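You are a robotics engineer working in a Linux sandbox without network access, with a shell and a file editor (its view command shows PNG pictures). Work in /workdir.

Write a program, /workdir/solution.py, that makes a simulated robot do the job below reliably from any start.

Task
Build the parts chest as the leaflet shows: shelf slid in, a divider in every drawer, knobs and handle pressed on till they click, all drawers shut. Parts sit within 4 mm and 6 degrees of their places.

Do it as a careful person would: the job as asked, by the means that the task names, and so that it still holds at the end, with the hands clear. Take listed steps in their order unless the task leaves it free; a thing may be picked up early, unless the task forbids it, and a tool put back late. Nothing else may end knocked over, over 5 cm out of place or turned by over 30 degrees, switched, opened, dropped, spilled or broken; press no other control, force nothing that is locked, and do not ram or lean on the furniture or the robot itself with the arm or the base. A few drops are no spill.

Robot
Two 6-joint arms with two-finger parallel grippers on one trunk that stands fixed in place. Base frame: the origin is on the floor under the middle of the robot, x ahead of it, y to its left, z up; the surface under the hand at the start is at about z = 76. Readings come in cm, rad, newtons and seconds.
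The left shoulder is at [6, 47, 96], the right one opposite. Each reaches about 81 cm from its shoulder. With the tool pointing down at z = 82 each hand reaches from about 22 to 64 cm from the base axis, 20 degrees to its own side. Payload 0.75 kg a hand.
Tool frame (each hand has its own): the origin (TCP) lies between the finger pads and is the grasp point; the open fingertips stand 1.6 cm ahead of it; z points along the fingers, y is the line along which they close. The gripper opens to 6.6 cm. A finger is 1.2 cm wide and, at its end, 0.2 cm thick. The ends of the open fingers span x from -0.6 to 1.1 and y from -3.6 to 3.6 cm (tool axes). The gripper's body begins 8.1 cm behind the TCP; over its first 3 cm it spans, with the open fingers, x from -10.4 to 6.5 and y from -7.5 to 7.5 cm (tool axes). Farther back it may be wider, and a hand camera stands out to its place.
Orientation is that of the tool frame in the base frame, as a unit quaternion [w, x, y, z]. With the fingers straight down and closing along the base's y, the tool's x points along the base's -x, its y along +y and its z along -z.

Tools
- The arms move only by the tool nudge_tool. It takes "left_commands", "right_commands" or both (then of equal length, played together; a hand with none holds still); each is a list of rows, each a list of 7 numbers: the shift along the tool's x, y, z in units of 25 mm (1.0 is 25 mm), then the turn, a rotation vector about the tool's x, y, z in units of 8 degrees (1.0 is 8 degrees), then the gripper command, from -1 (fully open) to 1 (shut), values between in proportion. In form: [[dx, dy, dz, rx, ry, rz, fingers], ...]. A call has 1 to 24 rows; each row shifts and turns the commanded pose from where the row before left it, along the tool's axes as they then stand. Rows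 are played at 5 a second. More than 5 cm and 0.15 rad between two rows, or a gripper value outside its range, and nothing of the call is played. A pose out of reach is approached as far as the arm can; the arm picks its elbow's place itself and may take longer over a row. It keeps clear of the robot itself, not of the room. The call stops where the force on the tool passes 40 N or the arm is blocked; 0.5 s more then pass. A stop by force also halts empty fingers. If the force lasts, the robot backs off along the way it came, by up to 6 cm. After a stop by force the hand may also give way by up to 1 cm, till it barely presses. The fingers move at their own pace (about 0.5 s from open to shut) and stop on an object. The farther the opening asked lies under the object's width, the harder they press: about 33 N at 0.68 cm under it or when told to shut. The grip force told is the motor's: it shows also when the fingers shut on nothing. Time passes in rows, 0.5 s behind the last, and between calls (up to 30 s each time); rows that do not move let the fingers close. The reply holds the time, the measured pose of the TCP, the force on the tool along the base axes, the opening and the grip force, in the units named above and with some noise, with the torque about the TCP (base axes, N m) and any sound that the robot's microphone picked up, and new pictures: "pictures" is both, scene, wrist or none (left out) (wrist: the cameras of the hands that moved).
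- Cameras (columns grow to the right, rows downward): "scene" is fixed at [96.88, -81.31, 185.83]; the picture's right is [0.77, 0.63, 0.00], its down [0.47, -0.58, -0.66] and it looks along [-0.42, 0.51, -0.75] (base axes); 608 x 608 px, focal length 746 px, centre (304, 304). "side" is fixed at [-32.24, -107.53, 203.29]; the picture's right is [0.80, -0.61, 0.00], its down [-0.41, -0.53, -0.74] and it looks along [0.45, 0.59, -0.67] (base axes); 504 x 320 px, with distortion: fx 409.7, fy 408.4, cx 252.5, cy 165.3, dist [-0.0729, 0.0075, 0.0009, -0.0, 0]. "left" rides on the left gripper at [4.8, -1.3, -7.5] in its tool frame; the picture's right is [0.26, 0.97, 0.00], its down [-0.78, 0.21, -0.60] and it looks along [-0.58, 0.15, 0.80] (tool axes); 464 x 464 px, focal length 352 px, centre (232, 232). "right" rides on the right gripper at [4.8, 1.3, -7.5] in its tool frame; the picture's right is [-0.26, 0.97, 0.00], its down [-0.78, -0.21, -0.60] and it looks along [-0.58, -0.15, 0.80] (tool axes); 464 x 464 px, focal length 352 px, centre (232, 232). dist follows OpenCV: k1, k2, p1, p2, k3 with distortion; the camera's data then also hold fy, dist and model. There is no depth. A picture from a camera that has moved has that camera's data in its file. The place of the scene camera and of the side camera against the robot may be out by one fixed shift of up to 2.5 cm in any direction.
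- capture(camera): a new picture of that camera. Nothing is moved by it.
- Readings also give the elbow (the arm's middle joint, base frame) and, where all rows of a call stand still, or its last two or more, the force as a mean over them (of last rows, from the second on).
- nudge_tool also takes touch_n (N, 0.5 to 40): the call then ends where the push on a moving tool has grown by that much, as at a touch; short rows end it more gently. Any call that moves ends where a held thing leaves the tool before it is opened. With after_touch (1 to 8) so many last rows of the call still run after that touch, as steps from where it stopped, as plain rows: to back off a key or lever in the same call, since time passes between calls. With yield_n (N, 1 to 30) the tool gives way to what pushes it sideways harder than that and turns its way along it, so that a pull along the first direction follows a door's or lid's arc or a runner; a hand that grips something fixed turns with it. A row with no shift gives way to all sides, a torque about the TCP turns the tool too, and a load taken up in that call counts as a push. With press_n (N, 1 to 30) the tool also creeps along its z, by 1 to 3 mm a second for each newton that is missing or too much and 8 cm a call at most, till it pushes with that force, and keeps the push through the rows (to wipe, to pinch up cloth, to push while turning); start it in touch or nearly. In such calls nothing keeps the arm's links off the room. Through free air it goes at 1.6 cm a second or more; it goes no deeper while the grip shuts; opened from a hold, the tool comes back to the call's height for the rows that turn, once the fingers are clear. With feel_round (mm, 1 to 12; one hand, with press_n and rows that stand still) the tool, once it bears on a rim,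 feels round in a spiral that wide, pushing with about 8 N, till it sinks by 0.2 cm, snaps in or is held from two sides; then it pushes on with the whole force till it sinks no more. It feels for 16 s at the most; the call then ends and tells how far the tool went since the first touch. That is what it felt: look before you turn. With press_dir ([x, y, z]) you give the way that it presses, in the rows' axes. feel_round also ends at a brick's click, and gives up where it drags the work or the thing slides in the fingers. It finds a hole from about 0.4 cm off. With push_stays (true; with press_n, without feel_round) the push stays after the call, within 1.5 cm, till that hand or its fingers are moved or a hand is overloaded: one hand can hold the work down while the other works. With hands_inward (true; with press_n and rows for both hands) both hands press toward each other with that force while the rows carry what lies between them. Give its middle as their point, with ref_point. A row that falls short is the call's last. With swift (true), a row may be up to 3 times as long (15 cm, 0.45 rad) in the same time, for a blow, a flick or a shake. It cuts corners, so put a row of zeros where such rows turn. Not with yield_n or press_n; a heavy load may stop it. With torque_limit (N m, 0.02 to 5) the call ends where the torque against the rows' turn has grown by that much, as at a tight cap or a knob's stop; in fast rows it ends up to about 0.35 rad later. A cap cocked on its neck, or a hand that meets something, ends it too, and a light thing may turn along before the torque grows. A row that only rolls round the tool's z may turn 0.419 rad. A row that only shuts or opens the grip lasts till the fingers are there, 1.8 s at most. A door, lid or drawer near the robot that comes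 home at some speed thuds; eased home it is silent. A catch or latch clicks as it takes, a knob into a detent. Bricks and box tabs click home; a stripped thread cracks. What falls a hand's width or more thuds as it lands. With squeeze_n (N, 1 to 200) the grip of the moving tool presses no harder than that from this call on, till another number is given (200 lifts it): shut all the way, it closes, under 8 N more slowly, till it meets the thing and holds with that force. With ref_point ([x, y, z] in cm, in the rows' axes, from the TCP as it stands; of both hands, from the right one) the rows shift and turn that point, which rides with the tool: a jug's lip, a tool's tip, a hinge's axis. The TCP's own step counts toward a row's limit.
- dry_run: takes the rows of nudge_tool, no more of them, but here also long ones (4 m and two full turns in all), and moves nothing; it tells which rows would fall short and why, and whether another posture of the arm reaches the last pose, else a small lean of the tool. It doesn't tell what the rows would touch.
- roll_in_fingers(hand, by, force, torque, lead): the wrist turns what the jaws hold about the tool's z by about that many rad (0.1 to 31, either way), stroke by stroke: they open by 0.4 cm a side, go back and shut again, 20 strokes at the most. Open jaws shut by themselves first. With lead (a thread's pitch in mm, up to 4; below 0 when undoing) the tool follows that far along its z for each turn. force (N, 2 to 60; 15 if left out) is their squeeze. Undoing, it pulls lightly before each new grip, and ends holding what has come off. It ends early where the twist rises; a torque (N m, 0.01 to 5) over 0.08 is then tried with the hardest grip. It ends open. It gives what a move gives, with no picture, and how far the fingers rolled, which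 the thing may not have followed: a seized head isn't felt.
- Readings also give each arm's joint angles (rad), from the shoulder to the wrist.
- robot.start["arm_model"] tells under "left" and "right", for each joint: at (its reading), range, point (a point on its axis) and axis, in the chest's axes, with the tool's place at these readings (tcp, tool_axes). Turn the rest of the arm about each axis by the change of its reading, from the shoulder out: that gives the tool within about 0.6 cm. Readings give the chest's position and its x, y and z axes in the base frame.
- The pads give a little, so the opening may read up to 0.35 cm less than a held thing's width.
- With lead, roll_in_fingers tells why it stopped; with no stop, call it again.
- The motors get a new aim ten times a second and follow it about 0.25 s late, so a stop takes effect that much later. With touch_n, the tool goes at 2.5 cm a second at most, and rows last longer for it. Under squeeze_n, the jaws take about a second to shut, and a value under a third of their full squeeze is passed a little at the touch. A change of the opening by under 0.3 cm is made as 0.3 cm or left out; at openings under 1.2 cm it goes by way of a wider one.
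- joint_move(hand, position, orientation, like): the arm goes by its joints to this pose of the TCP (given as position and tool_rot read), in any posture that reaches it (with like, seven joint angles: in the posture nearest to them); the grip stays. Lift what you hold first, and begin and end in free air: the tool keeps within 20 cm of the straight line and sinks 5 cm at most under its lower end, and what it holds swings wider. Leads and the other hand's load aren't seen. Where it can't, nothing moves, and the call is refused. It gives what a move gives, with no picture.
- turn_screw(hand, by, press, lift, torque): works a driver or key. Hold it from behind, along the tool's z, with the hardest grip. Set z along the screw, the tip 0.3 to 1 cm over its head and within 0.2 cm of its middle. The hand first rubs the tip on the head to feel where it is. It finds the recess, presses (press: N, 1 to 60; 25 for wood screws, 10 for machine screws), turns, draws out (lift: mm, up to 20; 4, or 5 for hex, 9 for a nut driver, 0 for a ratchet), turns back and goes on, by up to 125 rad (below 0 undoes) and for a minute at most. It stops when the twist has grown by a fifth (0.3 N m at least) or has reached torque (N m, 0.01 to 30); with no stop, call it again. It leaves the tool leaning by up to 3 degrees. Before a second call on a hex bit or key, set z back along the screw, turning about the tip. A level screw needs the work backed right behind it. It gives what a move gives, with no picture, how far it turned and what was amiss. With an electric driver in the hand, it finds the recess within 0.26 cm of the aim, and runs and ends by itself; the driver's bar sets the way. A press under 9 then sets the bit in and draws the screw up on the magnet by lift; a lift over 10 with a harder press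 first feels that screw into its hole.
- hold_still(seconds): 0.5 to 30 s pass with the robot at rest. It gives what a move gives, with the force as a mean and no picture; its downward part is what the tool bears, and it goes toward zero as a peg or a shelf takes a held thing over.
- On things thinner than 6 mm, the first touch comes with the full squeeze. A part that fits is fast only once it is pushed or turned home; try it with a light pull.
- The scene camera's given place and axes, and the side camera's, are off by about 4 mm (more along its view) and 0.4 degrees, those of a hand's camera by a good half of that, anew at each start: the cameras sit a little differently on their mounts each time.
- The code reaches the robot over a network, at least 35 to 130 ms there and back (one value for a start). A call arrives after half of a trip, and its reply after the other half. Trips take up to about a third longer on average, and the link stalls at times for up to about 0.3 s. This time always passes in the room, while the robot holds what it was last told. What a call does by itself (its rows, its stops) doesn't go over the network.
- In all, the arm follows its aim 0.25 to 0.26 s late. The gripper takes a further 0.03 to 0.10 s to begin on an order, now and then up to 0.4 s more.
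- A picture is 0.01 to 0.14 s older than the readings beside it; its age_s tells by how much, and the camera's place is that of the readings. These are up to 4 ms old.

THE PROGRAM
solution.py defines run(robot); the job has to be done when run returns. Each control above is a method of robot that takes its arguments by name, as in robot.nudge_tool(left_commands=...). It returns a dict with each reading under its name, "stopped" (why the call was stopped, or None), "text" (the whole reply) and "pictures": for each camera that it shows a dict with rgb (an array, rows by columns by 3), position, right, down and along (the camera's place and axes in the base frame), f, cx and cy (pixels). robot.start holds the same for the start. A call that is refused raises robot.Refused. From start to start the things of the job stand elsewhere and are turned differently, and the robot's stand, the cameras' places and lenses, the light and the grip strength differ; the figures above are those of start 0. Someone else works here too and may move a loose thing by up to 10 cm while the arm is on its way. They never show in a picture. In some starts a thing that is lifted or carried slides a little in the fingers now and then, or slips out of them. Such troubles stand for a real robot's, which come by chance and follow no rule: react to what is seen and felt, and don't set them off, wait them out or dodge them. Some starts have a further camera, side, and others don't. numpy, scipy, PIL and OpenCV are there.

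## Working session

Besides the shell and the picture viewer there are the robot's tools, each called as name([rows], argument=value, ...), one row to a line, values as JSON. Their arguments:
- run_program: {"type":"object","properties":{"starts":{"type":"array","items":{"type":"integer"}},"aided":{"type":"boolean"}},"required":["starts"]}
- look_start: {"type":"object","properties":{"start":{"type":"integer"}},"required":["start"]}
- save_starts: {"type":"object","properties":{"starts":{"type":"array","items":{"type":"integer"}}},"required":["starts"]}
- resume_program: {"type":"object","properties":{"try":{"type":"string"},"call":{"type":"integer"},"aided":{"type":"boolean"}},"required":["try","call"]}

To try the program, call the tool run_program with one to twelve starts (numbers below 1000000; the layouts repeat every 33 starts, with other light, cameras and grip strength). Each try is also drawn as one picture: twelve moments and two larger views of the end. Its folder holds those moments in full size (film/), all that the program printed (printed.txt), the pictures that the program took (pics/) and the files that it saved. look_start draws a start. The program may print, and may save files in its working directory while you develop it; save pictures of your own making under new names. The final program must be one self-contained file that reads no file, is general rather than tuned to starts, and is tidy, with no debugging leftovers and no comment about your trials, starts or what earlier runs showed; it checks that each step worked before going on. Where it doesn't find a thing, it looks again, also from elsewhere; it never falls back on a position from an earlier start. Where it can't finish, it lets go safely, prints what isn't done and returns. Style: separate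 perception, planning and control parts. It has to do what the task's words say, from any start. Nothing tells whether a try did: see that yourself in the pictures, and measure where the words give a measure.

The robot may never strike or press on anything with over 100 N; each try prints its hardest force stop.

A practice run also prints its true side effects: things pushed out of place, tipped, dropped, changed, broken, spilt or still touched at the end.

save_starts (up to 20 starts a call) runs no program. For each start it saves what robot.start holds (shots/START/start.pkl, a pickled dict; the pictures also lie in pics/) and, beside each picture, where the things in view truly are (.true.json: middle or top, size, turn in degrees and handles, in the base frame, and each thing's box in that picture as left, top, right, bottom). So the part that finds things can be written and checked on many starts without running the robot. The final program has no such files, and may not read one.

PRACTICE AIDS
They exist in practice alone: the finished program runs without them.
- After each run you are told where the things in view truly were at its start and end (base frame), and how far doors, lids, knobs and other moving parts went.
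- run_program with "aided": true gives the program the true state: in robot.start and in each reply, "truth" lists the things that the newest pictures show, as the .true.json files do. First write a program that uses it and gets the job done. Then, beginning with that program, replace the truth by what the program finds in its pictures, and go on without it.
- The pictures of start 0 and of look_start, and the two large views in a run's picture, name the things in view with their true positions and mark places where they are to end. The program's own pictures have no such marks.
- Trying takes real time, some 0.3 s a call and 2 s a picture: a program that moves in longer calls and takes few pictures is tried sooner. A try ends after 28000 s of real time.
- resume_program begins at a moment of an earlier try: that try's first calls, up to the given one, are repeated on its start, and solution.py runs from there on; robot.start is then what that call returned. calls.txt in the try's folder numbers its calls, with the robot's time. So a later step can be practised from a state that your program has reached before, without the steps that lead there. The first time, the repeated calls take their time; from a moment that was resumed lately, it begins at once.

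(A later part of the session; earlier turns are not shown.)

```bash
cd /workdir/dev; cat src/00* src/10* src/20* src/25*
```

```text
"""Builds the parts chest: shelf, six dividers, six knobs, six drawers and the handle, in this order."""

import collections
import contextlib
import copy
import functools
import itertools
import math

import cv2
import numpy as np

cv2.setNumThreads(1)


class Failure(Exception):
    """A step did not work."""
# ---------------------------------------------------------------------------
# Geometry: poses are 4 x 4 matrices, lengths are in cm, angles in rad
# ---------------------------------------------------------------------------

X, Y, Z = np.eye(3)
DEG = math.pi / 180
TABLE_Z = 76.0


def rotation(vector):
    return cv2.Rodrigues(np.asarray(vector, float))[0]


def rotation_vector(matrix):
    axis = 0.5 * np.array([matrix[2, 1] - matrix[1, 2], matrix[0, 2] - matrix[2, 0],
                           matrix[1, 0] - matrix[0, 1]])
    sine, cosine = np.linalg.norm(axis), 0.5 * (np.trace(matrix) - 1)
    if cosine < -0.99:
        return cv2.Rodrigues(np.ascontiguousarray(matrix))[0].ravel()
    return axis * (math.atan2(sine, cosine) / sine if sine > 1e-9 else 1.0)


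def quaternion_matrix(q):
    w, x, y, z = np.asarray(q, float) / np.linalg.norm(q)
    return np.array([[1 - 2 * (y * y + z * z), 2 * (x * y - w * z), 2 * (x * z + w * y)],
                     [2 * (x * y + w * z), 1 - 2 * (x * x + z * z), 2 * (y * z - w * x)],
                     [2 * (x * z - w * y), 2 * (y * z + w * x), 1 - 2 * (x * x + y * y)]])


def rot_x(angle):
    c, s = math.cos(angle), math.sin(angle)
    return np.array([[1.0, 0, 0], [0, c, -s], [0, s, c]])


def rot_y(angle):
    c, s = math.cos(angle), math.sin(angle)
    return np.array([[c, 0, s], [0, 1.0, 0], [-s, 0, c]])


def rot_z(angle):
    c, s = math.cos(angle), math.sin(angle)
    return np.array([[c, -s, 0], [s, c, 0], [0, 0, 1.0]])


def pose(position=(0, 0, 0), axes=None):
    result = np.eye(4)
    result[:3, 3] = position
    if axes is not None:
        result[:3, :3] = axes
    return result


def flat_pose(x, y, yaw, z=TABLE_Z):
    return pose((x, y, z), rot_z(yaw))


def inverse(frame):
    return pose(-frame[:3, :3].T @ frame[:3, 3], frame[:3, :3].T)


def apply(frame, points):
    return np.asarray(points, float) @ frame[:3, :3].T + frame[:3, 3]


def apply_each(frames, points):
    """The points as each of many frames places them."""
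    return (frames[:, :3, :3] @ points.T + frames[:, :3, 3:]).transpose(0, 2, 1)


def shifted(frames, offset):
    result = np.array(frames)
    result[..., :3, 3] += offset
    return result


def turned(frame, angle=math.pi):
    return frame @ pose(axes=rot_z(angle))


def distance(first, second):
    return float(np.linalg.norm(first[:3, 3] - second[:3, 3]))


def nudged(frame, twist):
    """The frame shifted and turned about its own origin, both along the outer axes."""
    return pose(frame[:3, 3] + twist[:3], rotation(twist[3:]) @ frame[:3, :3])


def difference(start, end):
    """The twist for which nudged(start, twist) is end."""
    return np.r_[end[:3, 3] - start[:3, 3], rotation_vector(end[:3, :3] @ start[:3, :3].T)]


def along_bench(start, end):
    """The start moved to the end as far as sliding and turning on a level does that."""
    return nudged(start, difference(start, end) * (1, 1, 0, 0, 0, 1))


def ramp(values, start, end):
    return np.clip((values - start) / (end - start), 0, 1)


def unit(vector):
    return np.asarray(vector, float) / np.linalg.norm(vector)


def cross(a, b):
    return np.stack([a[..., 1] * b[..., 2] - a[..., 2] * b[..., 1],
                     a[..., 2] * b[..., 0] - a[..., 0] * b[..., 2],
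                     a[..., 0] * b[..., 1] - a[..., 1] * b[..., 0]], -1)


def tool_axes(yaw=0.0, pitch=0.0, lean=0.0):
    """Fingers down, the camera looking toward yaw; pitch swings them that way, lean to its left."""
    return rot_z(yaw) @ rot_x(lean) @ rot_y(-pitch) @ np.diag([-1.0, 1.0, -1.0])
# ---------------------------------------------------------------------------
# Kinematics
# ---------------------------------------------------------------------------

SIDES = ("left", "right")
UPPER_ARM = np.array([5.955, 0.0, 30.0])
FOREARM = 30.0
HAND_LENGTH = 19.98
FULL_OPENING = 6.6
JOINT_LOW = np.array([-3.0, -1.75, 0.36, -2.98, -1.78, -2.98])
JOINT_HIGH = np.array([3.0, 1.19, 3.0, 2.98, 2.14, 2.98])

# Sections of a finger from its tip back: z, least and most x, inner and outer y beyond half the opening
FINGER = np.array([(1.6, -0.1, 0.88, 0.0, 0.12), (-3.3, -1.85, 1.9, 0.5, 2.3), (-4.0, -2.15, 2.6, 0.55, 2.6),
                   (-4.7, -2.5, 2.9, 0.6, 2.8), (-5.7, -2.9, 2.8, 0.6, 2.8), (-7.7, -2.2, 2.2, 0.6, 2.8)])
FINGERTIP = np.array([0.4, 0.0, 1.58])
# Centres of the balls that cover the gripper's rail, cameras, motor and wrist
BALL_RADIUS = 1.5
BALLS = np.array([(x, y, -9.1) for x in (-2.4, 0.8) for y in np.linspace(-6.3, 6.3, 6)]
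                 + [(x, side * y, z) for side in (1, -1) for x, y, z in (
                     (5.3, 1.5, -8.7), (3.2, 1.5, -9.5), (-5.5, 1.8, -10.9), (-8.0, 1.8, -10.9), (-10.6, 1.8, -10.9),
                     (-10.6, 1.8, -13.0), (-2.7, 1.8, -15.5), (0.7, 1.8, -12.5), (0.7, 1.8, -15.5),
                     (-2.3, 2.3, -20.0), (2.3, 2.3, -20.0))])


@functools.lru_cache
def finger_points(opening):
    """Points along the fingers' outer edges."""
    depths = np.array([1.6, 0.7, -0.4, -1.7, -3.3, -4.7, -6.2])
    low, high, _, outer = (np.interp(-depths, -FINGER[:, 0], column) for column in FINGER.T[1:])
    return np.vstack([np.c_[x, side * (opening / 2 + outer), depths] for x in (low, high) for side in (1, -1)])


def finger_corners(section, opening, side):
    z, low, high, inner, outer = section
    return np.array([(x, side * (opening / 2 + y), z) for x in (low, high) for y in (inner, outer)])


class Arm:
    """One arm's chain, what calibration finds about it, and how often each grip has failed with it."""

    def __init__(self, side, start):
        self.side = side
        self.sign = 1.0 if side == "left" else -1.0
        shoulder = np.array(start["arm_model"][side]["point"][1], float)
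        self.shoulder = np.round(shoulder + start["chest position"], 1)
        self.joint_signs = np.array([-self.sign, 1, 1, -self.sign, 1, -self.sign])
        along = unit([-0.577, 0.1527 * self.sign, 0.8024])
        right = unit(np.cross(along, Z) * self.sign) * self.sign
        self.nominal_mount = pose((4.77, -1.26 * self.sign, -7.505),
                                  np.c_[right, np.cross(along, right), along])
        self.set_calibration(np.zeros(12))
        self.bench_colour = np.ones(3)
        self.setbacks = collections.Counter()

    def set_calibration(self, values):
        self.calibration = np.array(values, float)
        self.offsets = self.calibration[:6]
        self.mount = nudged(self.nominal_mount, self.calibration[6:])

    def chain(self, q):
        """The tool's pose, the joints' axes and a point on each axis."""
        base = rot_z(q[0])
        elbow = self.shoulder + base @ rot_y(q[1]) @ UPPER_ARM
        forearm = base @ rot_y(q[1] + q[2])
        wrist = elbow + forearm[:, 2] * FOREARM
        rolled = forearm @ rot_z(q[3])
        hand = rolled @ rot_y(q[4])
        axes = np.array([Z, base[:, 1], base[:, 1], forearm[:, 2], rolled[:, 1], hand[:, 2]])
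        points = np.array([self.shoulder, self.shoulder, elbow, wrist, wrist, wrist])
        return pose(wrist + hand[:, 2] * HAND_LENGTH, hand @ rot_z(q[5])), axes, points

    def forward(self, q):
        return self.chain(q)[0]

    def jacobian(self, q, point=None):
        tool, axes, points = self.chain(q)
        point = tool[:3, 3] if point is None else point
        return np.vstack([cross(axes, point - points).T, axes.T])

    def solve(self, tools):
        """Joint angles, with the wrist bent downward, for any array of poses; NaN where out of reach."""
        wrist = tools[..., :3, 3] - HAND_LENGTH * tools[..., :3, 2] - self.shoulder
        radius, height = np.hypot(wrist[..., 0], wrist[..., 1]), wrist[..., 2]
        upper, crank = math.hypot(UPPER_ARM[0], UPPER_ARM[2]), math.atan2(UPPER_ARM[0], UPPER_ARM[2])
        cosine = (radius ** 2 + height ** 2 - upper ** 2 - FOREARM ** 2) / (2 * upper * FOREARM)
        bend = np.arccos(np.where(np.abs(cosine) <= 1, cosine, np.nan))
        swing = np.arctan2(wrist[..., 1], wrist[..., 0])
        slope = np.arctan2(radius, height) - np.arctan2(FOREARM * np.sin(bend), upper + FOREARM * cosine) + bend
        outward = np.cos(swing)[..., None] * tools[..., 0, :3] + np.sin(swing)[..., None] * tools[..., 1, :3]
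        across = np.cos(swing)[..., None] * tools[..., 1, :3] - np.sin(swing)[..., None] * tools[..., 0, :3]
        along = np.sin(slope)[..., None] * outward + np.cos(slope)[..., None] * tools[..., 2, :3]
        below = np.cos(slope) * outward[..., 2] - np.sin(slope) * tools[..., 2, 2]
        return np.stack([swing, slope - bend - crank, bend + crank, np.arctan2(across[..., 2], below),
                         np.arccos(np.clip(along[..., 2], -1, 1)), np.arctan2(along[..., 1], -along[..., 0])], -1)

    def room(self, q):
        """How far the joint that is nearest to a limit is from it."""
        motors = q - self.offsets
        return np.nan_to_num(np.minimum(motors - JOINT_LOW, JOINT_HIGH - motors).min(-1), nan=-1)

    def strain(self, tools):
        """How awkward poses are: 0 when easy, some units near the limits and infinite beyond them."""
        q = self.solve(tools)
        room = self.room(q)
        awkward = (3 * ramp(room, 0.45, 0.08) + 6 * ramp(q[..., 2], 0.7, 0.44) + 3 * ramp(q[..., 4], 0.6, 0.2) ** 2
                   + 2 * ramp(np.abs(q[..., 3]), 1.0, 2.0))
        return np.where((room > 0.08) & (q[..., 4] > 0.2) & (np.abs(q[..., 3]) < 2.0), awkward, np.inf)

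    def within_reach(self, tool, radius=59.2):
        """The pose, drawn level toward the shoulder if it is too far from it."""
        wrist = tool[:3, 3] - HAND_LENGTH * tool[:3, 2] - self.shoulder
        excess = math.hypot(wrist[0], wrist[1]) - math.sqrt(max(radius ** 2 - wrist[2] ** 2, 0))
        return shifted(tool, -max(excess, 0) * unit(wrist * (1, 1, 0)))

    def motor_angles(self, reply):
        """The joint readings, sharpened with the finer readings of the tool and the elbow."""
        q = np.array(reply[self.side + "_joint angles"], float)[[0, 1, 3, 4, 5, 6]] * self.joint_signs
        tool, axes, points = self.chain(q)
        told = pose(reply[self.side + "_position"], quaternion_matrix(reply[self.side + "_tool_rot"]))
        elbow = np.zeros((3, 6))
        elbow[:, :2] = cross(axes[:2], points[2] - points[:2]).T
        rows = np.vstack([self.jacobian(q), elbow, np.eye(6)])
        misses = np.r_[difference(tool, told), reply[self.side + "_elbow"] - points[2], np.zeros(6)]
        weights = 1 / np.repeat([0.01, 0.001, 0.02, 0.0006, 0.0006], 3)
        return q + np.linalg.lstsq(rows * weights[:, None], misses * weights, rcond=None)[0]
# ---------------------------------------------------------------------------
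# The parts' shapes. A part's x runs from its front to its back, its z upward.
# ---------------------------------------------------------------------------


class Shape:
    """Solid boxes, and the edges that show in pictures, cut into short pieces.

    An edge is (start, end, radius); one with a radius is the axis of a rod whose outline shows.
    A lump is a cloud of points on a round body whose outline shows.
    """

    def __init__(self, name, boxes, edges, piece=1.0, opaque=True, lumps=()):
        self.name, self.opaque, self.lumps = name, opaque, list(lumps)
        bounds = np.sort(np.array(boxes, float).reshape(-1, 3, 2), axis=2)
        self.centres, self.halves = bounds.mean(2), np.diff(bounds, axis=2)[..., 0] / 2
        self.low, self.high = bounds[..., 0].min(0, initial=0), bounds[..., 1].max(0, initial=0)
        self.middle = (self.low + self.high) / 2
        pieces = []
        for start, end, radius in edges:
            start, end = np.array(start, float), np.array(end, float)
            count = max(1, round(np.linalg.norm(end - start) / piece))
            pieces += [np.r_[start + (end - start) * (index + 0.5) / count, (end - start) / count, side]
                       for index in range(count) for side in {radius, -radius}]
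        pieces = np.reshape(pieces, (-1, 7))
        self.points, self.spans, self.radii = pieces[:, :3], pieces[:, 3:6], pieces[:, 6]

    def underside(self):
        """Points on the bottom and round the top of the box that holds the shape."""
        xs, ys = (np.linspace(low, high, int((high - low) / 1.6) + 2) for low, high in zip(self.low, self.high[:2]))
        return np.array([(x, y, self.low[2]) for x in xs for y in ys]
                        + [(x, y, self.high[2]) for x in xs[[0, -1]] for y in ys[[0, -1]]])

    def joined(self, other, offset, marked=True):
        """This shape with another set square into it, whose edges count only if it is marked."""
        whole = copy.copy(self)
        if other.opaque:
            whole.centres = np.vstack([self.centres, other.centres + offset])
            whole.halves = np.vstack([self.halves, other.halves])
        if marked:
            whole.points = np.vstack([self.points, other.points + offset])
            whole.spans, whole.radii = np.vstack([self.spans, other.spans]), np.r_[self.radii, other.radii]
            whole.lumps = self.lumps + [lump + offset for lump in other.lumps]
        return whole


def strokes(*points, radius=0.0):
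    return [(start, end, radius) for start, end in zip(points, points[1:])]


def loop(*points):
    return strokes(*points, points[0])


def level_loop(x0, x1, half_width, z):
    return loop((x0, -half_width, z), (x1, -half_width, z), (x1, half_width, z), (x0, half_width, z))


def circle(centre, radius, u, v, count=10):
    reach = radius * (1 + 3.3 / count ** 2)
    return loop(*[centre + reach * (math.cos(angle) * u + math.sin(angle) * v)
                  for angle in np.arange(count) * 2 * math.pi / count])


def lathed(*profile):
    return np.array([(x, radius * math.cos(angle), radius * math.sin(angle))
                     for x, radius in profile for angle in np.arange(0, 360, 15) * DEG])


def both_sides(edges):
    flip = np.array([1, -1, 1])
    return edges + [(start * flip, end * flip, radius) for start, end, radius in edges]


def block_edges(half_depth, half_width, height):
    return (level_loop(-half_depth, half_depth, half_width, height)
            + level_loop(-half_depth, half_depth, half_width, 0)
            + both_sides([((x, half_width, 0), (x, half_width, height), 0.0)
                          for x in (-half_depth, half_depth)]))


def paired(x0, x1, y0, y1, z0, z1):
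    return [(x0, x1, y0, y1, z0, z1), (x0, x1, -y0, -y1, z0, z1)]


def block(name, half_depth, half_width, height):
    return Shape(name, [(-half_depth, half_depth, -half_width, half_width, 0, height)],
                 block_edges(half_depth, half_width, height))


CASE_FRONT, CASE_FLOOR, CASE_LEDGE, CASE_TOP, SOCKET_TOP = -4.45, 1.35, 5.48, 9.85, 10.7
BAY_PITCH, SOCKET_Y = 5.58, 4.0
SHELF_PLATE, RIB_Y, RIB_TOP = 0.12, 2.79, 1.5
SILL_EDGES = ([edge for z in (1.23, CASE_FLOOR) for edge in strokes((-4.45, -8.35, z), (-4.45, 8.35, z))]
              + both_sides([((-4.33, y, CASE_FLOOR), (-4.33, y, 2.73), 0.0) for y in (2.73, 2.85)]))
CASE = Shape(
    "case",
    [(-4.45, 4.45, -8.5, 8.5, 0, CASE_FLOOR), (-4.45, 4.45, -8.5, 8.5, 9.72, CASE_TOP),
     (4.3, 4.45, -8.5, 8.5, 0, CASE_TOP), *paired(-4.45, 4.45, 8.35, 8.5, 0, CASE_TOP),
     *paired(-0.55, 0.55, 3.45, 4.55, CASE_TOP, SOCKET_TOP)],
    block_edges(4.45, 8.5, CASE_TOP) + SILL_EDGES + strokes((-4.45, -8.35, 9.72), (-4.45, 8.35, 9.72))
    + both_sides(circle((0, SOCKET_Y, SOCKET_TOP), 0.7, X, Y, 8) + circle((0, SOCKET_Y, SOCKET_TOP), 0.35, X, Y, 6)
                 + strokes((0, SOCKET_Y, 10.0), (0, SOCKET_Y, 10.65), radius=0.7)),
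    piece=1.4)

SHELF = Shape(
    "shelf",
    [(-4.2, 4.2, -8.2, 8.2, 0, SHELF_PLATE), *paired(-4.2, 4.2, 2.72, 2.84, 0, RIB_TOP)],
    both_sides(strokes((-4.2, 0, SHELF_PLATE), (-4.2, 7.95, SHELF_PLATE), (-3.6, 8.2, SHELF_PLATE),
                       (3.6, 8.2, SHELF_PLATE), (4.2, 7.95, SHELF_PLATE), (4.2, 0, SHELF_PLATE))
               + strokes((-4.2, 2.72, SHELF_PLATE), (-4.2, 2.72, RIB_TOP), (4.2, 2.72, RIB_TOP),
                         (4.2, 2.72, SHELF_PLATE))
               + strokes((-4.2, 0, 0), (-4.2, 7.95, 0)) + strokes((4.2, 0, 0), (4.2, 7.95, 0))
               + strokes((-4.2, 2.84, SHELF_PLATE), (-4.2, 2.84, RIB_TOP), (4.2, 2.84, RIB_TOP),
                         (4.2, 2.84, SHELF_PLATE))),
    piece=1.3)

DRAWER_END, DRAWER_SIDE, DRAWER_TOP, DRAWER_WALL = 4.16, 2.52, 3.6, 0.12
GROOVE = np.array([0.3, 0.0, DRAWER_WALL])
HOLE = np.array([-DRAWER_END, 0.0, 1.8])
DRAWER = Shape(
    "drawer",
    [(-4.16, 4.16, -2.52, 2.52, 0, 0.12), (-4.16, -4.04, -2.6, 2.6, 0, 3.6), (4.04, 4.16, -2.52, 2.52, 0, 3.6),
     *paired(-4.16, 4.16, 2.4, 2.52, 0, 3.6)],
    [edge for x, y in ((-DRAWER_END, 2.6), (DRAWER_END, DRAWER_SIDE))
     for edge in loop((x, -y, 0), (x, y, 0), (x, y, DRAWER_TOP), (x, -y, DRAWER_TOP))]
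    + both_sides([((-4.04, DRAWER_SIDE, z), (DRAWER_END, DRAWER_SIDE, z), 0.0) for z in (0, DRAWER_TOP)])
    + level_loop(-4.04, 4.04, 2.4, DRAWER_TOP) + circle(HOLE, 0.38, Y, Z, 8))

DIVIDER_TOP = 3.2
DIVIDER = Shape(
    "divider",
    [(-0.08, 0.08, -2.35, 2.35, 0, DIVIDER_TOP)],
    [edge for x in (-0.08, 0.08) for edge in loop((x, -2.35, 0), (x, 2.35, 0), (x, 2.35, 3.2), (x, -2.35, 3.2))],
    piece=0.8)

KNOB_RADIUS, KNOB_LENGTH, PIN_LENGTH = 0.8, 1.6, 0.8
KNOB = Shape(
    "knob", [(-KNOB_LENGTH, 0, -0.8, 0.8, -0.8, 0.8), (0, PIN_LENGTH, -0.3, 0.3, -0.3, 0.3)], [], opaque=False,
    lumps=[lathed((-1.6, 0.66), (-1.53, 0.76), (-1.4, 0.81), (-1.0, 0.82), (-0.55, 0.81), (0, 0.68)),
           lathed((0, 0.31), (0.3, 0.31), (0.6, 0.31), (0.8, 0.18))])

WIRE_RADIUS, COLLAR_RADIUS, BAR_Z, HANDLE_PIN = 0.46, 0.61, 2.55, 0.7
HANDLE = Shape(
    "handle",
    [(-0.46, 0.46, -4.3, 4.3, 2.1, 3.0), *paired(-0.5, 0.5, 3.5, 4.5, 0, 2.6),
     *paired(-0.28, 0.28, 3.72, 4.28, -HANDLE_PIN, 0)],
    both_sides(strokes((0, 0, BAR_Z), (0, 2.8, BAR_Z), (0, 3.4, 2.39), (0, 3.84, 1.95), (0, 4, 1.35), (0, 4, 0.4),
                       radius=WIRE_RADIUS)
               + strokes((0, 4, 0.3), (0, 4, 0), radius=COLLAR_RADIUS)
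               + strokes((0, 4, -0.05), (0, 4, -0.5), radius=0.28)),
    piece=0.7, opaque=False)
HANDLE_LYING, HANDLE_STANDING = pose((BAR_Z, 0, 0.62), rot_y(-93.5 * DEG)), pose(Z * HANDLE_PIN)

CASE_MARKS = Shape(
    "floor and ribs", [],
    SILL_EDGES + both_sides(strokes((-4.3, RIB_Y, 2.73), (3.0, RIB_Y, 2.73))
                            + strokes((-4.3, 8.35, CASE_FLOOR), (3.0, 8.35, CASE_FLOOR))), opaque=False)
DRAWER_MARKS = Shape(
    "hole and groove", [],
    circle(HOLE, 0.38, Y, Z, 10)
    + both_sides([((x, y, 0.6), (x, y, 3.2), 0.0) for x, y in ((0.44, 2.05), (0.72, 2.05), (0.72, 2.4))]),
    opaque=False)

RACK = block("rack", 3.2, 10.1, 1.6)
SLOTS = [pose((0, y, 0.8), rot_z(math.pi / 2)) for y in 3.2 * np.arange(-2.5, 3)]
LONG_STRIP = block("long strip", 2.0, 11.75, 1.2)
SHORT_STRIP = block("short strip", 2.0, 5.5, 1.2)
REST = Shape("rest", [*paired(-4.0, 4.0, 4.3, 5.8, 0, 1.6), (-1.2, 1.2, -4.3, 4.3, 0, 0.8)],
             both_sides(loop((-4, 4.3, 1.6), (4, 4.3, 1.6), (4, 5.8, 1.6), (-4, 5.8, 1.6))))
LEAFLET_LEAN = 22 * DEG
LEAFLET = Shape("leaflet", [(0, 8, -21, 21, -1, 30.6)],
                loop((0, -21, 0.4), (0, 21, 0.4), (0, 21, 30.6), (0, -21, 30.6)), piece=2.5, opaque=False)


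@functools.lru_cache
def hand_shape(opening):
    """A hand as it hides things from the other hand's camera."""
    depths = np.array([1.6, 0.6, -0.6, -2.0, -3.6, -7.7])
    low, high, inner, outer = (np.interp(-depths, -FINGER[:, 0], column) for column in FINGER.T[1:])
    fingers = [box for k in range(1, len(depths)) for box in paired(
        low[k] - 0.1, high[k] + 0.1, opening / 2 + inner[k - 1], opening / 2 + outer[k] + 0.1, depths[k], depths[k - 1])]
    return Shape("hand", fingers + [(-3.9, 2.3, -7.7, 7.7, -10.4, -7.6), (2, 6.7, -3, 3, -10, -7.2),
                                    (-12, -3, -3.2, 3.2, -14.3, -9.5), (-4.1, 3, -3.2, 3.2, -23, -10)], [])
```

```bash
cd /workdir/dev; cat src/30* src/40*
```

```text
# ---------------------------------------------------------------------------
# Perception: pictures and self-calibration
# ---------------------------------------------------------------------------


STUFFS = ("bench", "steel", "wood", "red", "green")


class View:
    """One picture of a hand's camera; its place and colours follow that arm's calibration."""

    def __init__(self, picture, arm, motors, opening):
        self.rgb = picture["rgb"]
        self.focal = picture["f"]
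        self.centre = np.array([picture["cx"], picture["cy"]]) - 0.5
        self.arm, self.motors, self.opening = arm, motors, opening
        self.update()

    def update(self):
        self.tool = self.arm.forward(self.motors + self.arm.offsets)
        self.camera = self.tool @ self.arm.mount

    def tones(self):
        """Lightness, warmth and greenness on a log scale, in which a change counts alike in light and shade."""
        balanced = cv2.transform(self.rgb.astype(np.float32), np.c_[np.diag(1 / self.arm.bench_colour), [16] * 3])
        logs = cv2.log(cv2.GaussianBlur(balanced, (0, 0), 0.7))
        return cv2.transform(logs, np.array([[1 / 3, 1 / 3, 1 / 3], [1.5, 0, -1.5], [-1, 2, -1]]))

    def stuffs(self):
        """For each stuff, how much each pixel looks like it, from 0 to 255."""
        light, warm, green = cv2.split(cv2.blur(self.tones, (3, 3)))
        leafy = ramp(green, 0.09, 0.17) * ramp(warm, 0.1, -0.05)
        layers = (ramp(np.abs(warm), 0.17, 0.1) * ramp(np.abs(green), 0.07, 0.04) * ramp(light, 3.7, 4.1),
                  ramp(warm, -0.1, -0.3) * (1 - leafy), ramp(warm, 0.2, 0.4) * ramp(green, -0.12, -0.02),
                  ramp(green, -0.15, -0.35), leafy)
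        return {name: (255 * layer).astype(np.uint8) for name, layer in zip(STUFFS, layers)}

    def clear(self):
        """The pixels that the hand's own fingers leave free."""
        mask = np.ones(self.rgb.shape[:2], np.uint8)
        for side, index in itertools.product((1, -1), range(len(FINGER) - 1)):
            corners = np.vstack([finger_corners(FINGER[index + k], self.opening, side) for k in (0, 1)])
            pixels, depths = self.project(apply(self.tool, corners))
            hull = cv2.convexHull(np.clip(pixels[depths > 0.2], -9000, 9000).astype(np.int32))
            cv2.fillConvexPoly(mask, hull, 0)
        return cv2.erode(mask, np.ones((9, 9), np.uint8), borderValue=0)

    def sample(self, image, points):
        cells = np.clip(self.project(points)[0] + 0.5, 0, np.array(image.shape[1::-1]) - 1).astype(int)
        return image[cells[..., 1], cells[..., 0]]

    def frames(self, points):
        pixels, depths = self.project(points)
        return (depths > 1) & np.all((pixels > 4) & (pixels < np.array(self.rgb.shape[1::-1]) - 5), axis=-1)

    def shows(self, points):
        return self.frames(points) & (self.sample(self.clear, points) > 0)

    def shows_in_hand(self, points):
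        """Which points lie between the fingers with neither finger before them."""
        local, eye = apply(inverse(self.tool), points), self.arm.mount[:3, 3]
        x, y, z = (local + np.linspace(0.01, 0.6, 25)[:, None, None] * (eye - local)).T
        low, high, inner, _ = (np.interp(-z, -FINGER[:, 0], column) for column in FINGER.T[1:])
        blocked = (z < 1.7) & (x > low - 0.1) & (x < high + 0.1) & (np.abs(y) > self.opening / 2 + inner - 0.02)
        between = (np.abs(local[:, 1]) < self.opening / 2 + 0.3) & (np.abs(local[:, 2]) < 5)
        return self.frames(points) & between & ~blocked.any(1)

    def project(self, points):
        """Pixels and depths of points in the base frame."""
        local = (np.asarray(points, float) - self.camera[:3, 3]) @ self.camera[:3, :3]
        depth = local[..., 2]
        return local[..., :2] / np.maximum(depth, 1e-3)[..., None] * self.focal + self.centre, depth

    def rays(self, pixels):
        flat = (np.asarray(pixels, float) - self.centre) / self.focal
        return flat @ self.camera[:3, :2].T + self.camera[:3, 2]

    def on_level(self, pixels, z):
        rays = self.rays(pixels)
        return self.camera[:3, 3] + rays * ((z - self.camera[2, 3]) / np.minimum(rays[..., 2:], -1e-3))

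    def level_homography(self, corner, cell, z):
        """From the cells of a level grid (columns along x, rows along y) to pixels."""
        lens = np.array([[self.focal, 0, self.centre[0]], [0, self.focal, self.centre[1]], [0, 0, 1]])
        origin = np.array([corner[0], corner[1], z]) - self.camera[:3, 3]
        return lens @ self.camera[:3, :3].T @ np.c_[X * cell, Y * cell, origin]


def warp(image, homography, size):
    return cv2.warpPerspective(image, homography, size, flags=cv2.INTER_LINEAR | cv2.WARP_INVERSE_MAP)


def bench_colour(views):
    """The bench's colour in one camera's pictures: the commonest among the bright pixels."""
    pixels = np.vstack([view.rgb[::6, ::6][view.clear[::6, ::6] > 0] for view in views]).astype(float)
    logs = np.log(pixels[(pixels.mean(1) > 90) & (pixels.max(1) < 250)] + 1)
    logs -= logs.mean(1, keepdims=True)
    colour = np.median(logs, axis=0)
    for _ in range(5):
        colour = logs[np.linalg.norm(logs - colour, axis=1) < 0.05].mean(0)
    return np.exp(colour)


def bench_features(view, cell=0.1, size=520):
    """Pixels, places and descriptors of the specks on the bench, found in a view from straight above."""
    middle = view.on_level(view.centre, TABLE_Z)[:2]
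    corner = middle - cell * size / 2
    corner[0] = max(corner[0], 35.0)
    homography = view.level_homography(corner, cell, TABLE_Z)
    grey = cv2.cvtColor(view.rgb, cv2.COLOR_RGB2GRAY)
    top = warp(grey, homography, (size, size))
    mask = cv2.erode((top > 0.4 * np.percentile(grey, 80)).astype(np.uint8), np.ones((9, 9), np.uint8))
    keys, descriptors = cv2.SIFT_create(900, contrastThreshold=0.008).detectAndCompute(top, mask)
    if descriptors is None:
        return np.zeros((0, 2)), np.zeros((0, 2)), np.zeros((0, 128), np.float32)
    cells = np.array([key.pt for key in keys]) - 0.25
    places = corner + cells * cell
    near = np.linalg.norm(places - view.camera[:2, 3], axis=1) < 1.7 * (view.camera[2, 3] - TABLE_Z)
    return cv2.perspectiveTransform(cells[None], homography)[0][near], places[near], descriptors[near]


def match_features(first, second, reach=7.0):
    """Indices of the features that two views share on one plane."""
    (_, places_a, a), (_, places_b, b) = first, second
    if min(len(a), len(b)) < 12:
        return None
    keep_a = np.flatnonzero(np.all((places_a > places_b.min(0) - 3) & (places_a < places_b.max(0) + 3), 1))
    keep_b = np.flatnonzero(np.all((places_b > places_a.min(0) - 3) & (places_b < places_a.max(0) + 3), 1))
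    if min(len(keep_a), len(keep_b)) < 30:
        return None
    pairs = np.array([(keep_a[best.queryIdx], keep_b[best.trainIdx])
                      for best, other in cv2.BFMatcher().knnMatch(a[keep_a], b[keep_b], 2)
                      if best.distance < 0.8 * other.distance], int).reshape(-1, 2)
    pairs = pairs[np.linalg.norm(places_a[pairs[:, 0]] - places_b[pairs[:, 1]], axis=1) < reach]
    if len(pairs) < 10:
        return None
    _, agree = cv2.findHomography(places_a[pairs[:, 0]], places_b[pairs[:, 1]], cv2.RANSAC, 0.2)
    return pairs[agree.ravel() > 0] if agree is not None and agree.sum() >= 10 else None


def bench_point_slopes(view, pixels):
    """Where pixels meet the bench, how that moves with the arm's calibration, and how far off it is."""
    eye = view.camera[:3, 3]
    points = view.on_level(pixels, TABLE_Z)
    rays = points - eye
    twists = np.zeros((6, 12))
    twists[:, :6] = view.arm.jacobian(view.motors + view.arm.offsets, eye)
    twists[:3, 6:9] = twists[3:, 9:] = view.tool[:3, :3]
    moves = twists[:3].T + cross(twists[3:].T[None], rays[:, None])
    slopes = moves[..., :2] - moves[..., 2:] * (rays[:, :2] / rays[:, 2:])[:, None]
    return points[:, :2], slopes.transpose(0, 2, 1), np.sum(rays ** 2, 1) / -rays[:, 2]


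def calibrate(arms, views):
    """Finds both arms' joint offsets and camera mounts so that their views of the bench agree.

    Returns the typical disagreement that is left, in cm, and the number of agreeing points.
    """
    features = [bench_features(view) for view in views]
    links = []
    for i, j in itertools.combinations(range(len(views)), 2):
        pairs = match_features(features[i], features[j])
        if pairs is not None:
            links.append((i, j, features[i][0][pairs[:, 0]], features[j][0][pairs[:, 1]]))
    if not links:
        return math.inf, 0
    spread = np.tile(np.r_[np.array([1.5, 0.6, 0.8, 3, 3, 4]) * DEG, [0.25] * 3, [0.2 * DEG] * 3], 2)
    values = np.concatenate([arms[side].calibration for side in SIDES])
    for step in range(16):
        normal, pull, gaps = np.diag(spread ** -2.0), -values / spread ** 2, []
        for i, j, pixels_i, pixels_j in links:
            rows, miss, distance = np.zeros((len(pixels_i), 2, 24)), 0.0, 0.0
            for view, pixels, sign in ((views[i], pixels_i, 1), (views[j], pixels_j, -1)):
                points, slopes, far = bench_point_slopes(view, pixels)
                first = 12 * SIDES.index(view.arm.side)
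                rows[:, :, first:first + 12] += sign * slopes
                miss, distance = miss + sign * points, distance + far
            gap = np.linalg.norm(miss, axis=1)
            noise = max(0.001, 0.04 * 0.6 ** step) * distance
            weights = np.repeat(1 / (noise ** 2 + gap ** 2) / (1 + len(gap) / 25), 2)
            rows = rows.reshape(-1, 24)
            normal += rows.T @ (rows * weights[:, None])
            pull -= rows.T @ (weights * miss.ravel())
            gaps.append(gap)
        values = values + np.linalg.solve(normal, pull)
        for index, side in enumerate(SIDES):
            arms[side].set_calibration(values[12 * index:12 * index + 12])
        for view in views:
            view.update()
    gaps = np.concatenate(gaps)
    return float(np.median(gaps)), int(np.sum(gaps < 0.15))
# ---------------------------------------------------------------------------
# Perception: fitting a shape's edges to pictures
# ---------------------------------------------------------------------------

PROFILE = np.arange(-40, 41)
RANDOM = np.random.default_rng(0)
BEARINGS = [*np.eye(3), *-np.eye(3), *map(unit, itertools.product((-1, 1), repeat=3))]


class Solids:
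    """The boxes of several placed shapes, for rays and distances."""

    def __init__(self, placed):
        placed = list(placed)
        self.centres = np.reshape([point for shape, frame in placed for point in apply(frame, shape.centres)], (-1, 3))
        self.halves = np.reshape([half for shape, _ in placed for half in shape.halves], (-1, 3))
        self.axes = np.reshape([frame[:3, :3] for shape, frame in placed for _ in shape.halves], (-1, 3, 3))

    def local(self, points, chosen=slice(None)):
        return (points[None] - self.centres[chosen, None]) @ self.axes[chosen]

    def hide(self, eye, points, slack=0.04):
        """Which points lie behind a box as seen from the eye."""
        start = self.local(eye[None])
        ways = self.local(points) - start + 1e-9
        halves = np.maximum(self.halves - slack, 0.02)[:, None]
        first, second = (-halves - start) / ways, (halves - start) / ways
        enter, leave = np.minimum(first, second).max(2), np.maximum(first, second).min(2)
        return np.any((enter < leave) & (enter < 0.995) & (leave > 0), axis=0)


def lump_outlines(lumps, view):
    """Places and spans of the outlines of round bodies; the nearer ones hide the farther."""
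    points, spans, hulls = [], [], []
    for lump in sorted(lumps, key=lambda cloud: np.linalg.norm(cloud.mean(0) - view.camera[:3, 3])):
        pixels = view.project(lump)[0].astype(np.float32)
        order = cv2.convexHull(pixels, returnPoints=False).ravel()
        for first, second in zip(order, np.roll(order, 1)):
            middle = tuple(map(float, (pixels[first] + pixels[second]) / 2))
            if all(cv2.pointPolygonTest(hull, middle, True) < -1 for hull in hulls):
                points.append((lump[first] + lump[second]) / 2)
                spans.append(lump[second] - lump[first])
        hulls.append(pixels[order])
    return np.array(points), np.array(spans)


def seen_pieces(shape, frame, view, solids):
    """Places and spans of the pieces of a shape's edges that a picture can show."""
    eye = view.camera[:3, 3]
    points, spans = apply(frame, shape.points), shape.spans @ frame[:3, :3].T
    across = cross(spans, points - eye)
    points = points + across * (shape.radii / (np.linalg.norm(across, axis=1) + 1e-9))[:, None]
    if shape.lumps:
        outline = lump_outlines([apply(frame, lump) for lump in shape.lumps], view)
        points, spans = np.vstack([points, outline[0]]), np.vstack([spans, outline[1]])
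    seen = view.shows(points) | view.shows_in_hand(points)
    seen[seen] = ~solids.hide(eye, points[seen])
    return points[seen], spans[seen]


def edge_profiles(shape, frame, views, others, ways):
    """For each piece of edge: how edge-like the picture is across it, and how the ways of moving shift it.

    Shifts are in steps of the profile, which are a pixel or less apart for small ways.
    """
    solids = Solids(list(others) + [(shape, frame)] * shape.opaque)
    strengths, slopes, steps = [np.zeros((0, len(PROFILE)))], [np.zeros((0, len(ways)))], [np.zeros(0)]
    for view in views:
        points, spans = seen_pieces(shape, frame, view, solids)
        pixels = view.project(points)[0]
        along = view.project(points + spans / 2)[0] - view.project(points - spans / 2)[0]
        lengths = np.linalg.norm(along, axis=1)
        long = lengths > 1.5
        if not long.any():
            continue
        points, pixels, along = points[long], pixels[long], along[long]
        normals = along[:, ::-1] * (1, -1) / lengths[long, None]
        moves = ways[:, None, :3] + cross(ways[:, None, 3:], (points - frame[:3, 3])[None])
        slope = 100 * np.sum((view.project(points + moves / 100)[0] - pixels) * normals, axis=2).T
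        step = np.maximum(0.4, np.linalg.norm(slope, axis=1) * 2.5 / PROFILE[-1])
        samples = (pixels[:, None, None] + (normals * step[:, None])[:, None, None] * PROFILE[:, None]
                   + along[:, None, None] * np.linspace(-0.4, 0.4, 5)[:, None, None]).astype(np.float32)
        samples = samples.reshape(-1, len(PROFILE), 2)
        tones = cv2.remap(view.tones, samples, None, cv2.INTER_LINEAR, borderMode=cv2.BORDER_REPLICATE)
        change = np.gradient(tones.reshape(len(points), 5, -1, 3).mean(1), axis=1)
        contrast = np.linalg.norm(change, axis=2) / np.minimum(step, 1.0)[:, None]
        clear = cv2.remap(view.clear, samples, None, cv2.INTER_NEAREST).reshape(len(points), 5, -1).min(1)
        clear[~view.shows(points)] = 1
        strengths.append(np.where(clear > 0, contrast / (contrast + 0.06), 0.3))
        slopes.append(slope / step[:, None])
        steps.append(step)
    return np.vstack(strengths).astype(np.float32), np.vstack(slopes), np.concatenate(steps)


def sample_profiles(strengths, shifts):
    """Each profile's strength at a number of shifts."""
    rows = np.broadcast_to(np.arange(len(strengths), dtype=np.float32)[:, None], shifts.shape)
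    return cv2.remap(strengths, (shifts + PROFILE[-1]).astype(np.float32), np.ascontiguousarray(rows),
                     cv2.INTER_LINEAR, borderMode=cv2.BORDER_REPLICATE)


def best_move(strengths, slopes, count):
    """The mix of the ways of moving that lays the pieces on the strongest edges, by an annealed search."""
    size = slopes.shape[1]
    curvature = slopes.T @ slopes / len(slopes)
    guesses = np.vstack([np.zeros(size), RANDOM.normal(size=(3 * count, size))])
    for blur in (4.0, 2.8, 2.0, 1.4, 1.0, 0.7, 0.4, 0.2, 0.1):
        smooth = cv2.GaussianBlur(strengths, (0, 1), max(blur / 2, 0.5))
        scores = sample_profiles(smooth, slopes @ guesses.T).sum(0) - 0.15 * np.sum(guesses ** 2, axis=1)
        best = guesses[np.argsort(-scores)[:count // 16]]
        stride = np.linalg.cholesky(np.linalg.inv(curvature * size / blur ** 2 + np.eye(size) * 16 / blur))
        guesses = np.vstack([best, np.repeat(best, 15, axis=0) + RANDOM.normal(size=(15 * len(best), size)) @ stride.T])
    return best.mean(0)


def fit_edges(shape, frame, views, ways, others=(), rounds=(1.0, 0.25), count=320):
    """Lays a shape onto its edges in the pictures.

    ways are the twists, one standard deviation long, by which it may be off. Returns the pose,
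    the share of the visible pieces that found an edge, and the number of those pieces.
    """
    ways = np.array(ways, float)
    for scale in rounds:
        strengths, slopes, _ = edge_profiles(shape, frame, views, others, ways * scale)
        if len(slopes) < 6:
            return frame, 0.0, 0
        frame = nudged(frame, best_move(strengths, slopes, count) @ ways * scale)
    return (frame, *edge_support(shape, frame, views, others))


def found_edges(strengths):
    """For each profile, how clearly it has an edge in its middle, from 0 to 1."""
    here = strengths[:, PROFILE[-1] - 2:PROFILE[-1] + 3].max(1)
    return np.clip((here - np.median(strengths, axis=1)) / 0.25, 0, 1)


def edge_support(shape, frame, views, others=()):
    strengths = edge_profiles(shape, frame, views, others, np.zeros((1, 6)))[0]
    return (float(found_edges(strengths).mean()), len(strengths)) if len(strengths) else (0.0, 0)


def fit_widely(shape, frame, views, ways, others=()):
    """Like fit_edges, but a poor fit is tried again from farther off."""
    fit = fit_edges(shape, frame, views, ways, others)
    if fit[1] >= 0.86 or fit[2] < 12:
        return fit
    _, spreads, axes = np.linalg.svd(np.array(ways)[:, :3])
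    wider = [fit_edges(shape, shifted(frame, 3.5 * spreads * bearing @ axes), views, ways, others) for bearing in BEARINGS]
    wider.append(fit_edges(shape, frame, views, ways, others, (2.2, 0.6, 0.2), 640))
    return max((wide for wide in wider if wide[1] > fit[1] + 0.08 and wide[2] > 0.6 * fit[2]),
               key=lambda wide: wide[1], default=fit)


def fit_together(sightings):
    """The one mix of ways that best explains several sightings (shape, frame, view, others, ways).

    Each sighting tells how the same ways show in it. Also returns the support and the count of each.
    """
    measured, qualities = [], []
    for shape, frame, view, others, ways in sightings:
        fitted, support, count = fit_widely(shape, frame, [view], np.linalg.qr(ways, mode="r"), others)
        log("  sighting", shape.name, view.arm.side, dd(frame, fitted), round(support, 2), count)
        shot("s", view, [(shape, fitted)])
        qualities.append((support, count))
        if support > 0.5:
            strengths, slopes, steps = edge_profiles(shape, fitted, [view], others, np.eye(6) / 1000)
            rows = slopes * (1000 / 1.5 * steps * found_edges(strengths))[:, None]
            measured.append((rows @ ways.T, rows @ difference(frame, fitted)))
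    mix, trust = np.zeros(len(sightings[0][4])), np.ones(len(measured))
    for _ in range(6):
        mix = np.linalg.solve(np.eye(len(mix)) + sum(t * rows.T @ rows for t, (rows, _) in zip(trust, measured)),
                              0 * mix + sum(t * rows.T @ seen for t, (rows, seen) in zip(trust, measured)))
        trust = [1 / (1 + np.sum((rows @ mix - seen) ** 2) / 10) for rows, seen in measured]
    log("  trust", np.round(trust, 2), round(mix @ mix, 1))
    return mix, qualities


def ways_about(ways, start, end):
    """Twists about one frame's origin, told about another's."""
    ways = np.array(ways, float)
    return np.c_[ways[:, :3] + cross(ways[:, 3:], end[:3, 3] - start[:3, 3]), ways[:, 3:]]


def free_ways(shift, turn):
    return np.diag([shift] * 3 + [turn] * 3)


def level_ways(shift, turn):
    return [np.r_[X * shift, 0, 0, 0], np.r_[Y * shift, 0, 0, 0], np.r_[0, 0, 0, Z * turn]]


def tilting_ways(lift, tilt):
    return [np.r_[Z * lift, 0, 0, 0], np.r_[0, 0, 0, X * tilt], np.r_[0, 0, 0, Y * tilt]]


def held_ways(tool, frame, slide, swivel):
    """A thing between the pads may slide along them and swivel on them, but hardly move otherwise."""
    x, y, z = tool[:3, :3].T
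    lever = frame[:3, 3] - apply(tool, Z * 0.8)
    return ([np.r_[shift, 0, 0, 0] for shift in (x * slide, y * 0.04, z * slide)]
            + [np.r_[cross(turn, lever), turn] for turn in (x * DEG, y * swivel, z * DEG)])
```

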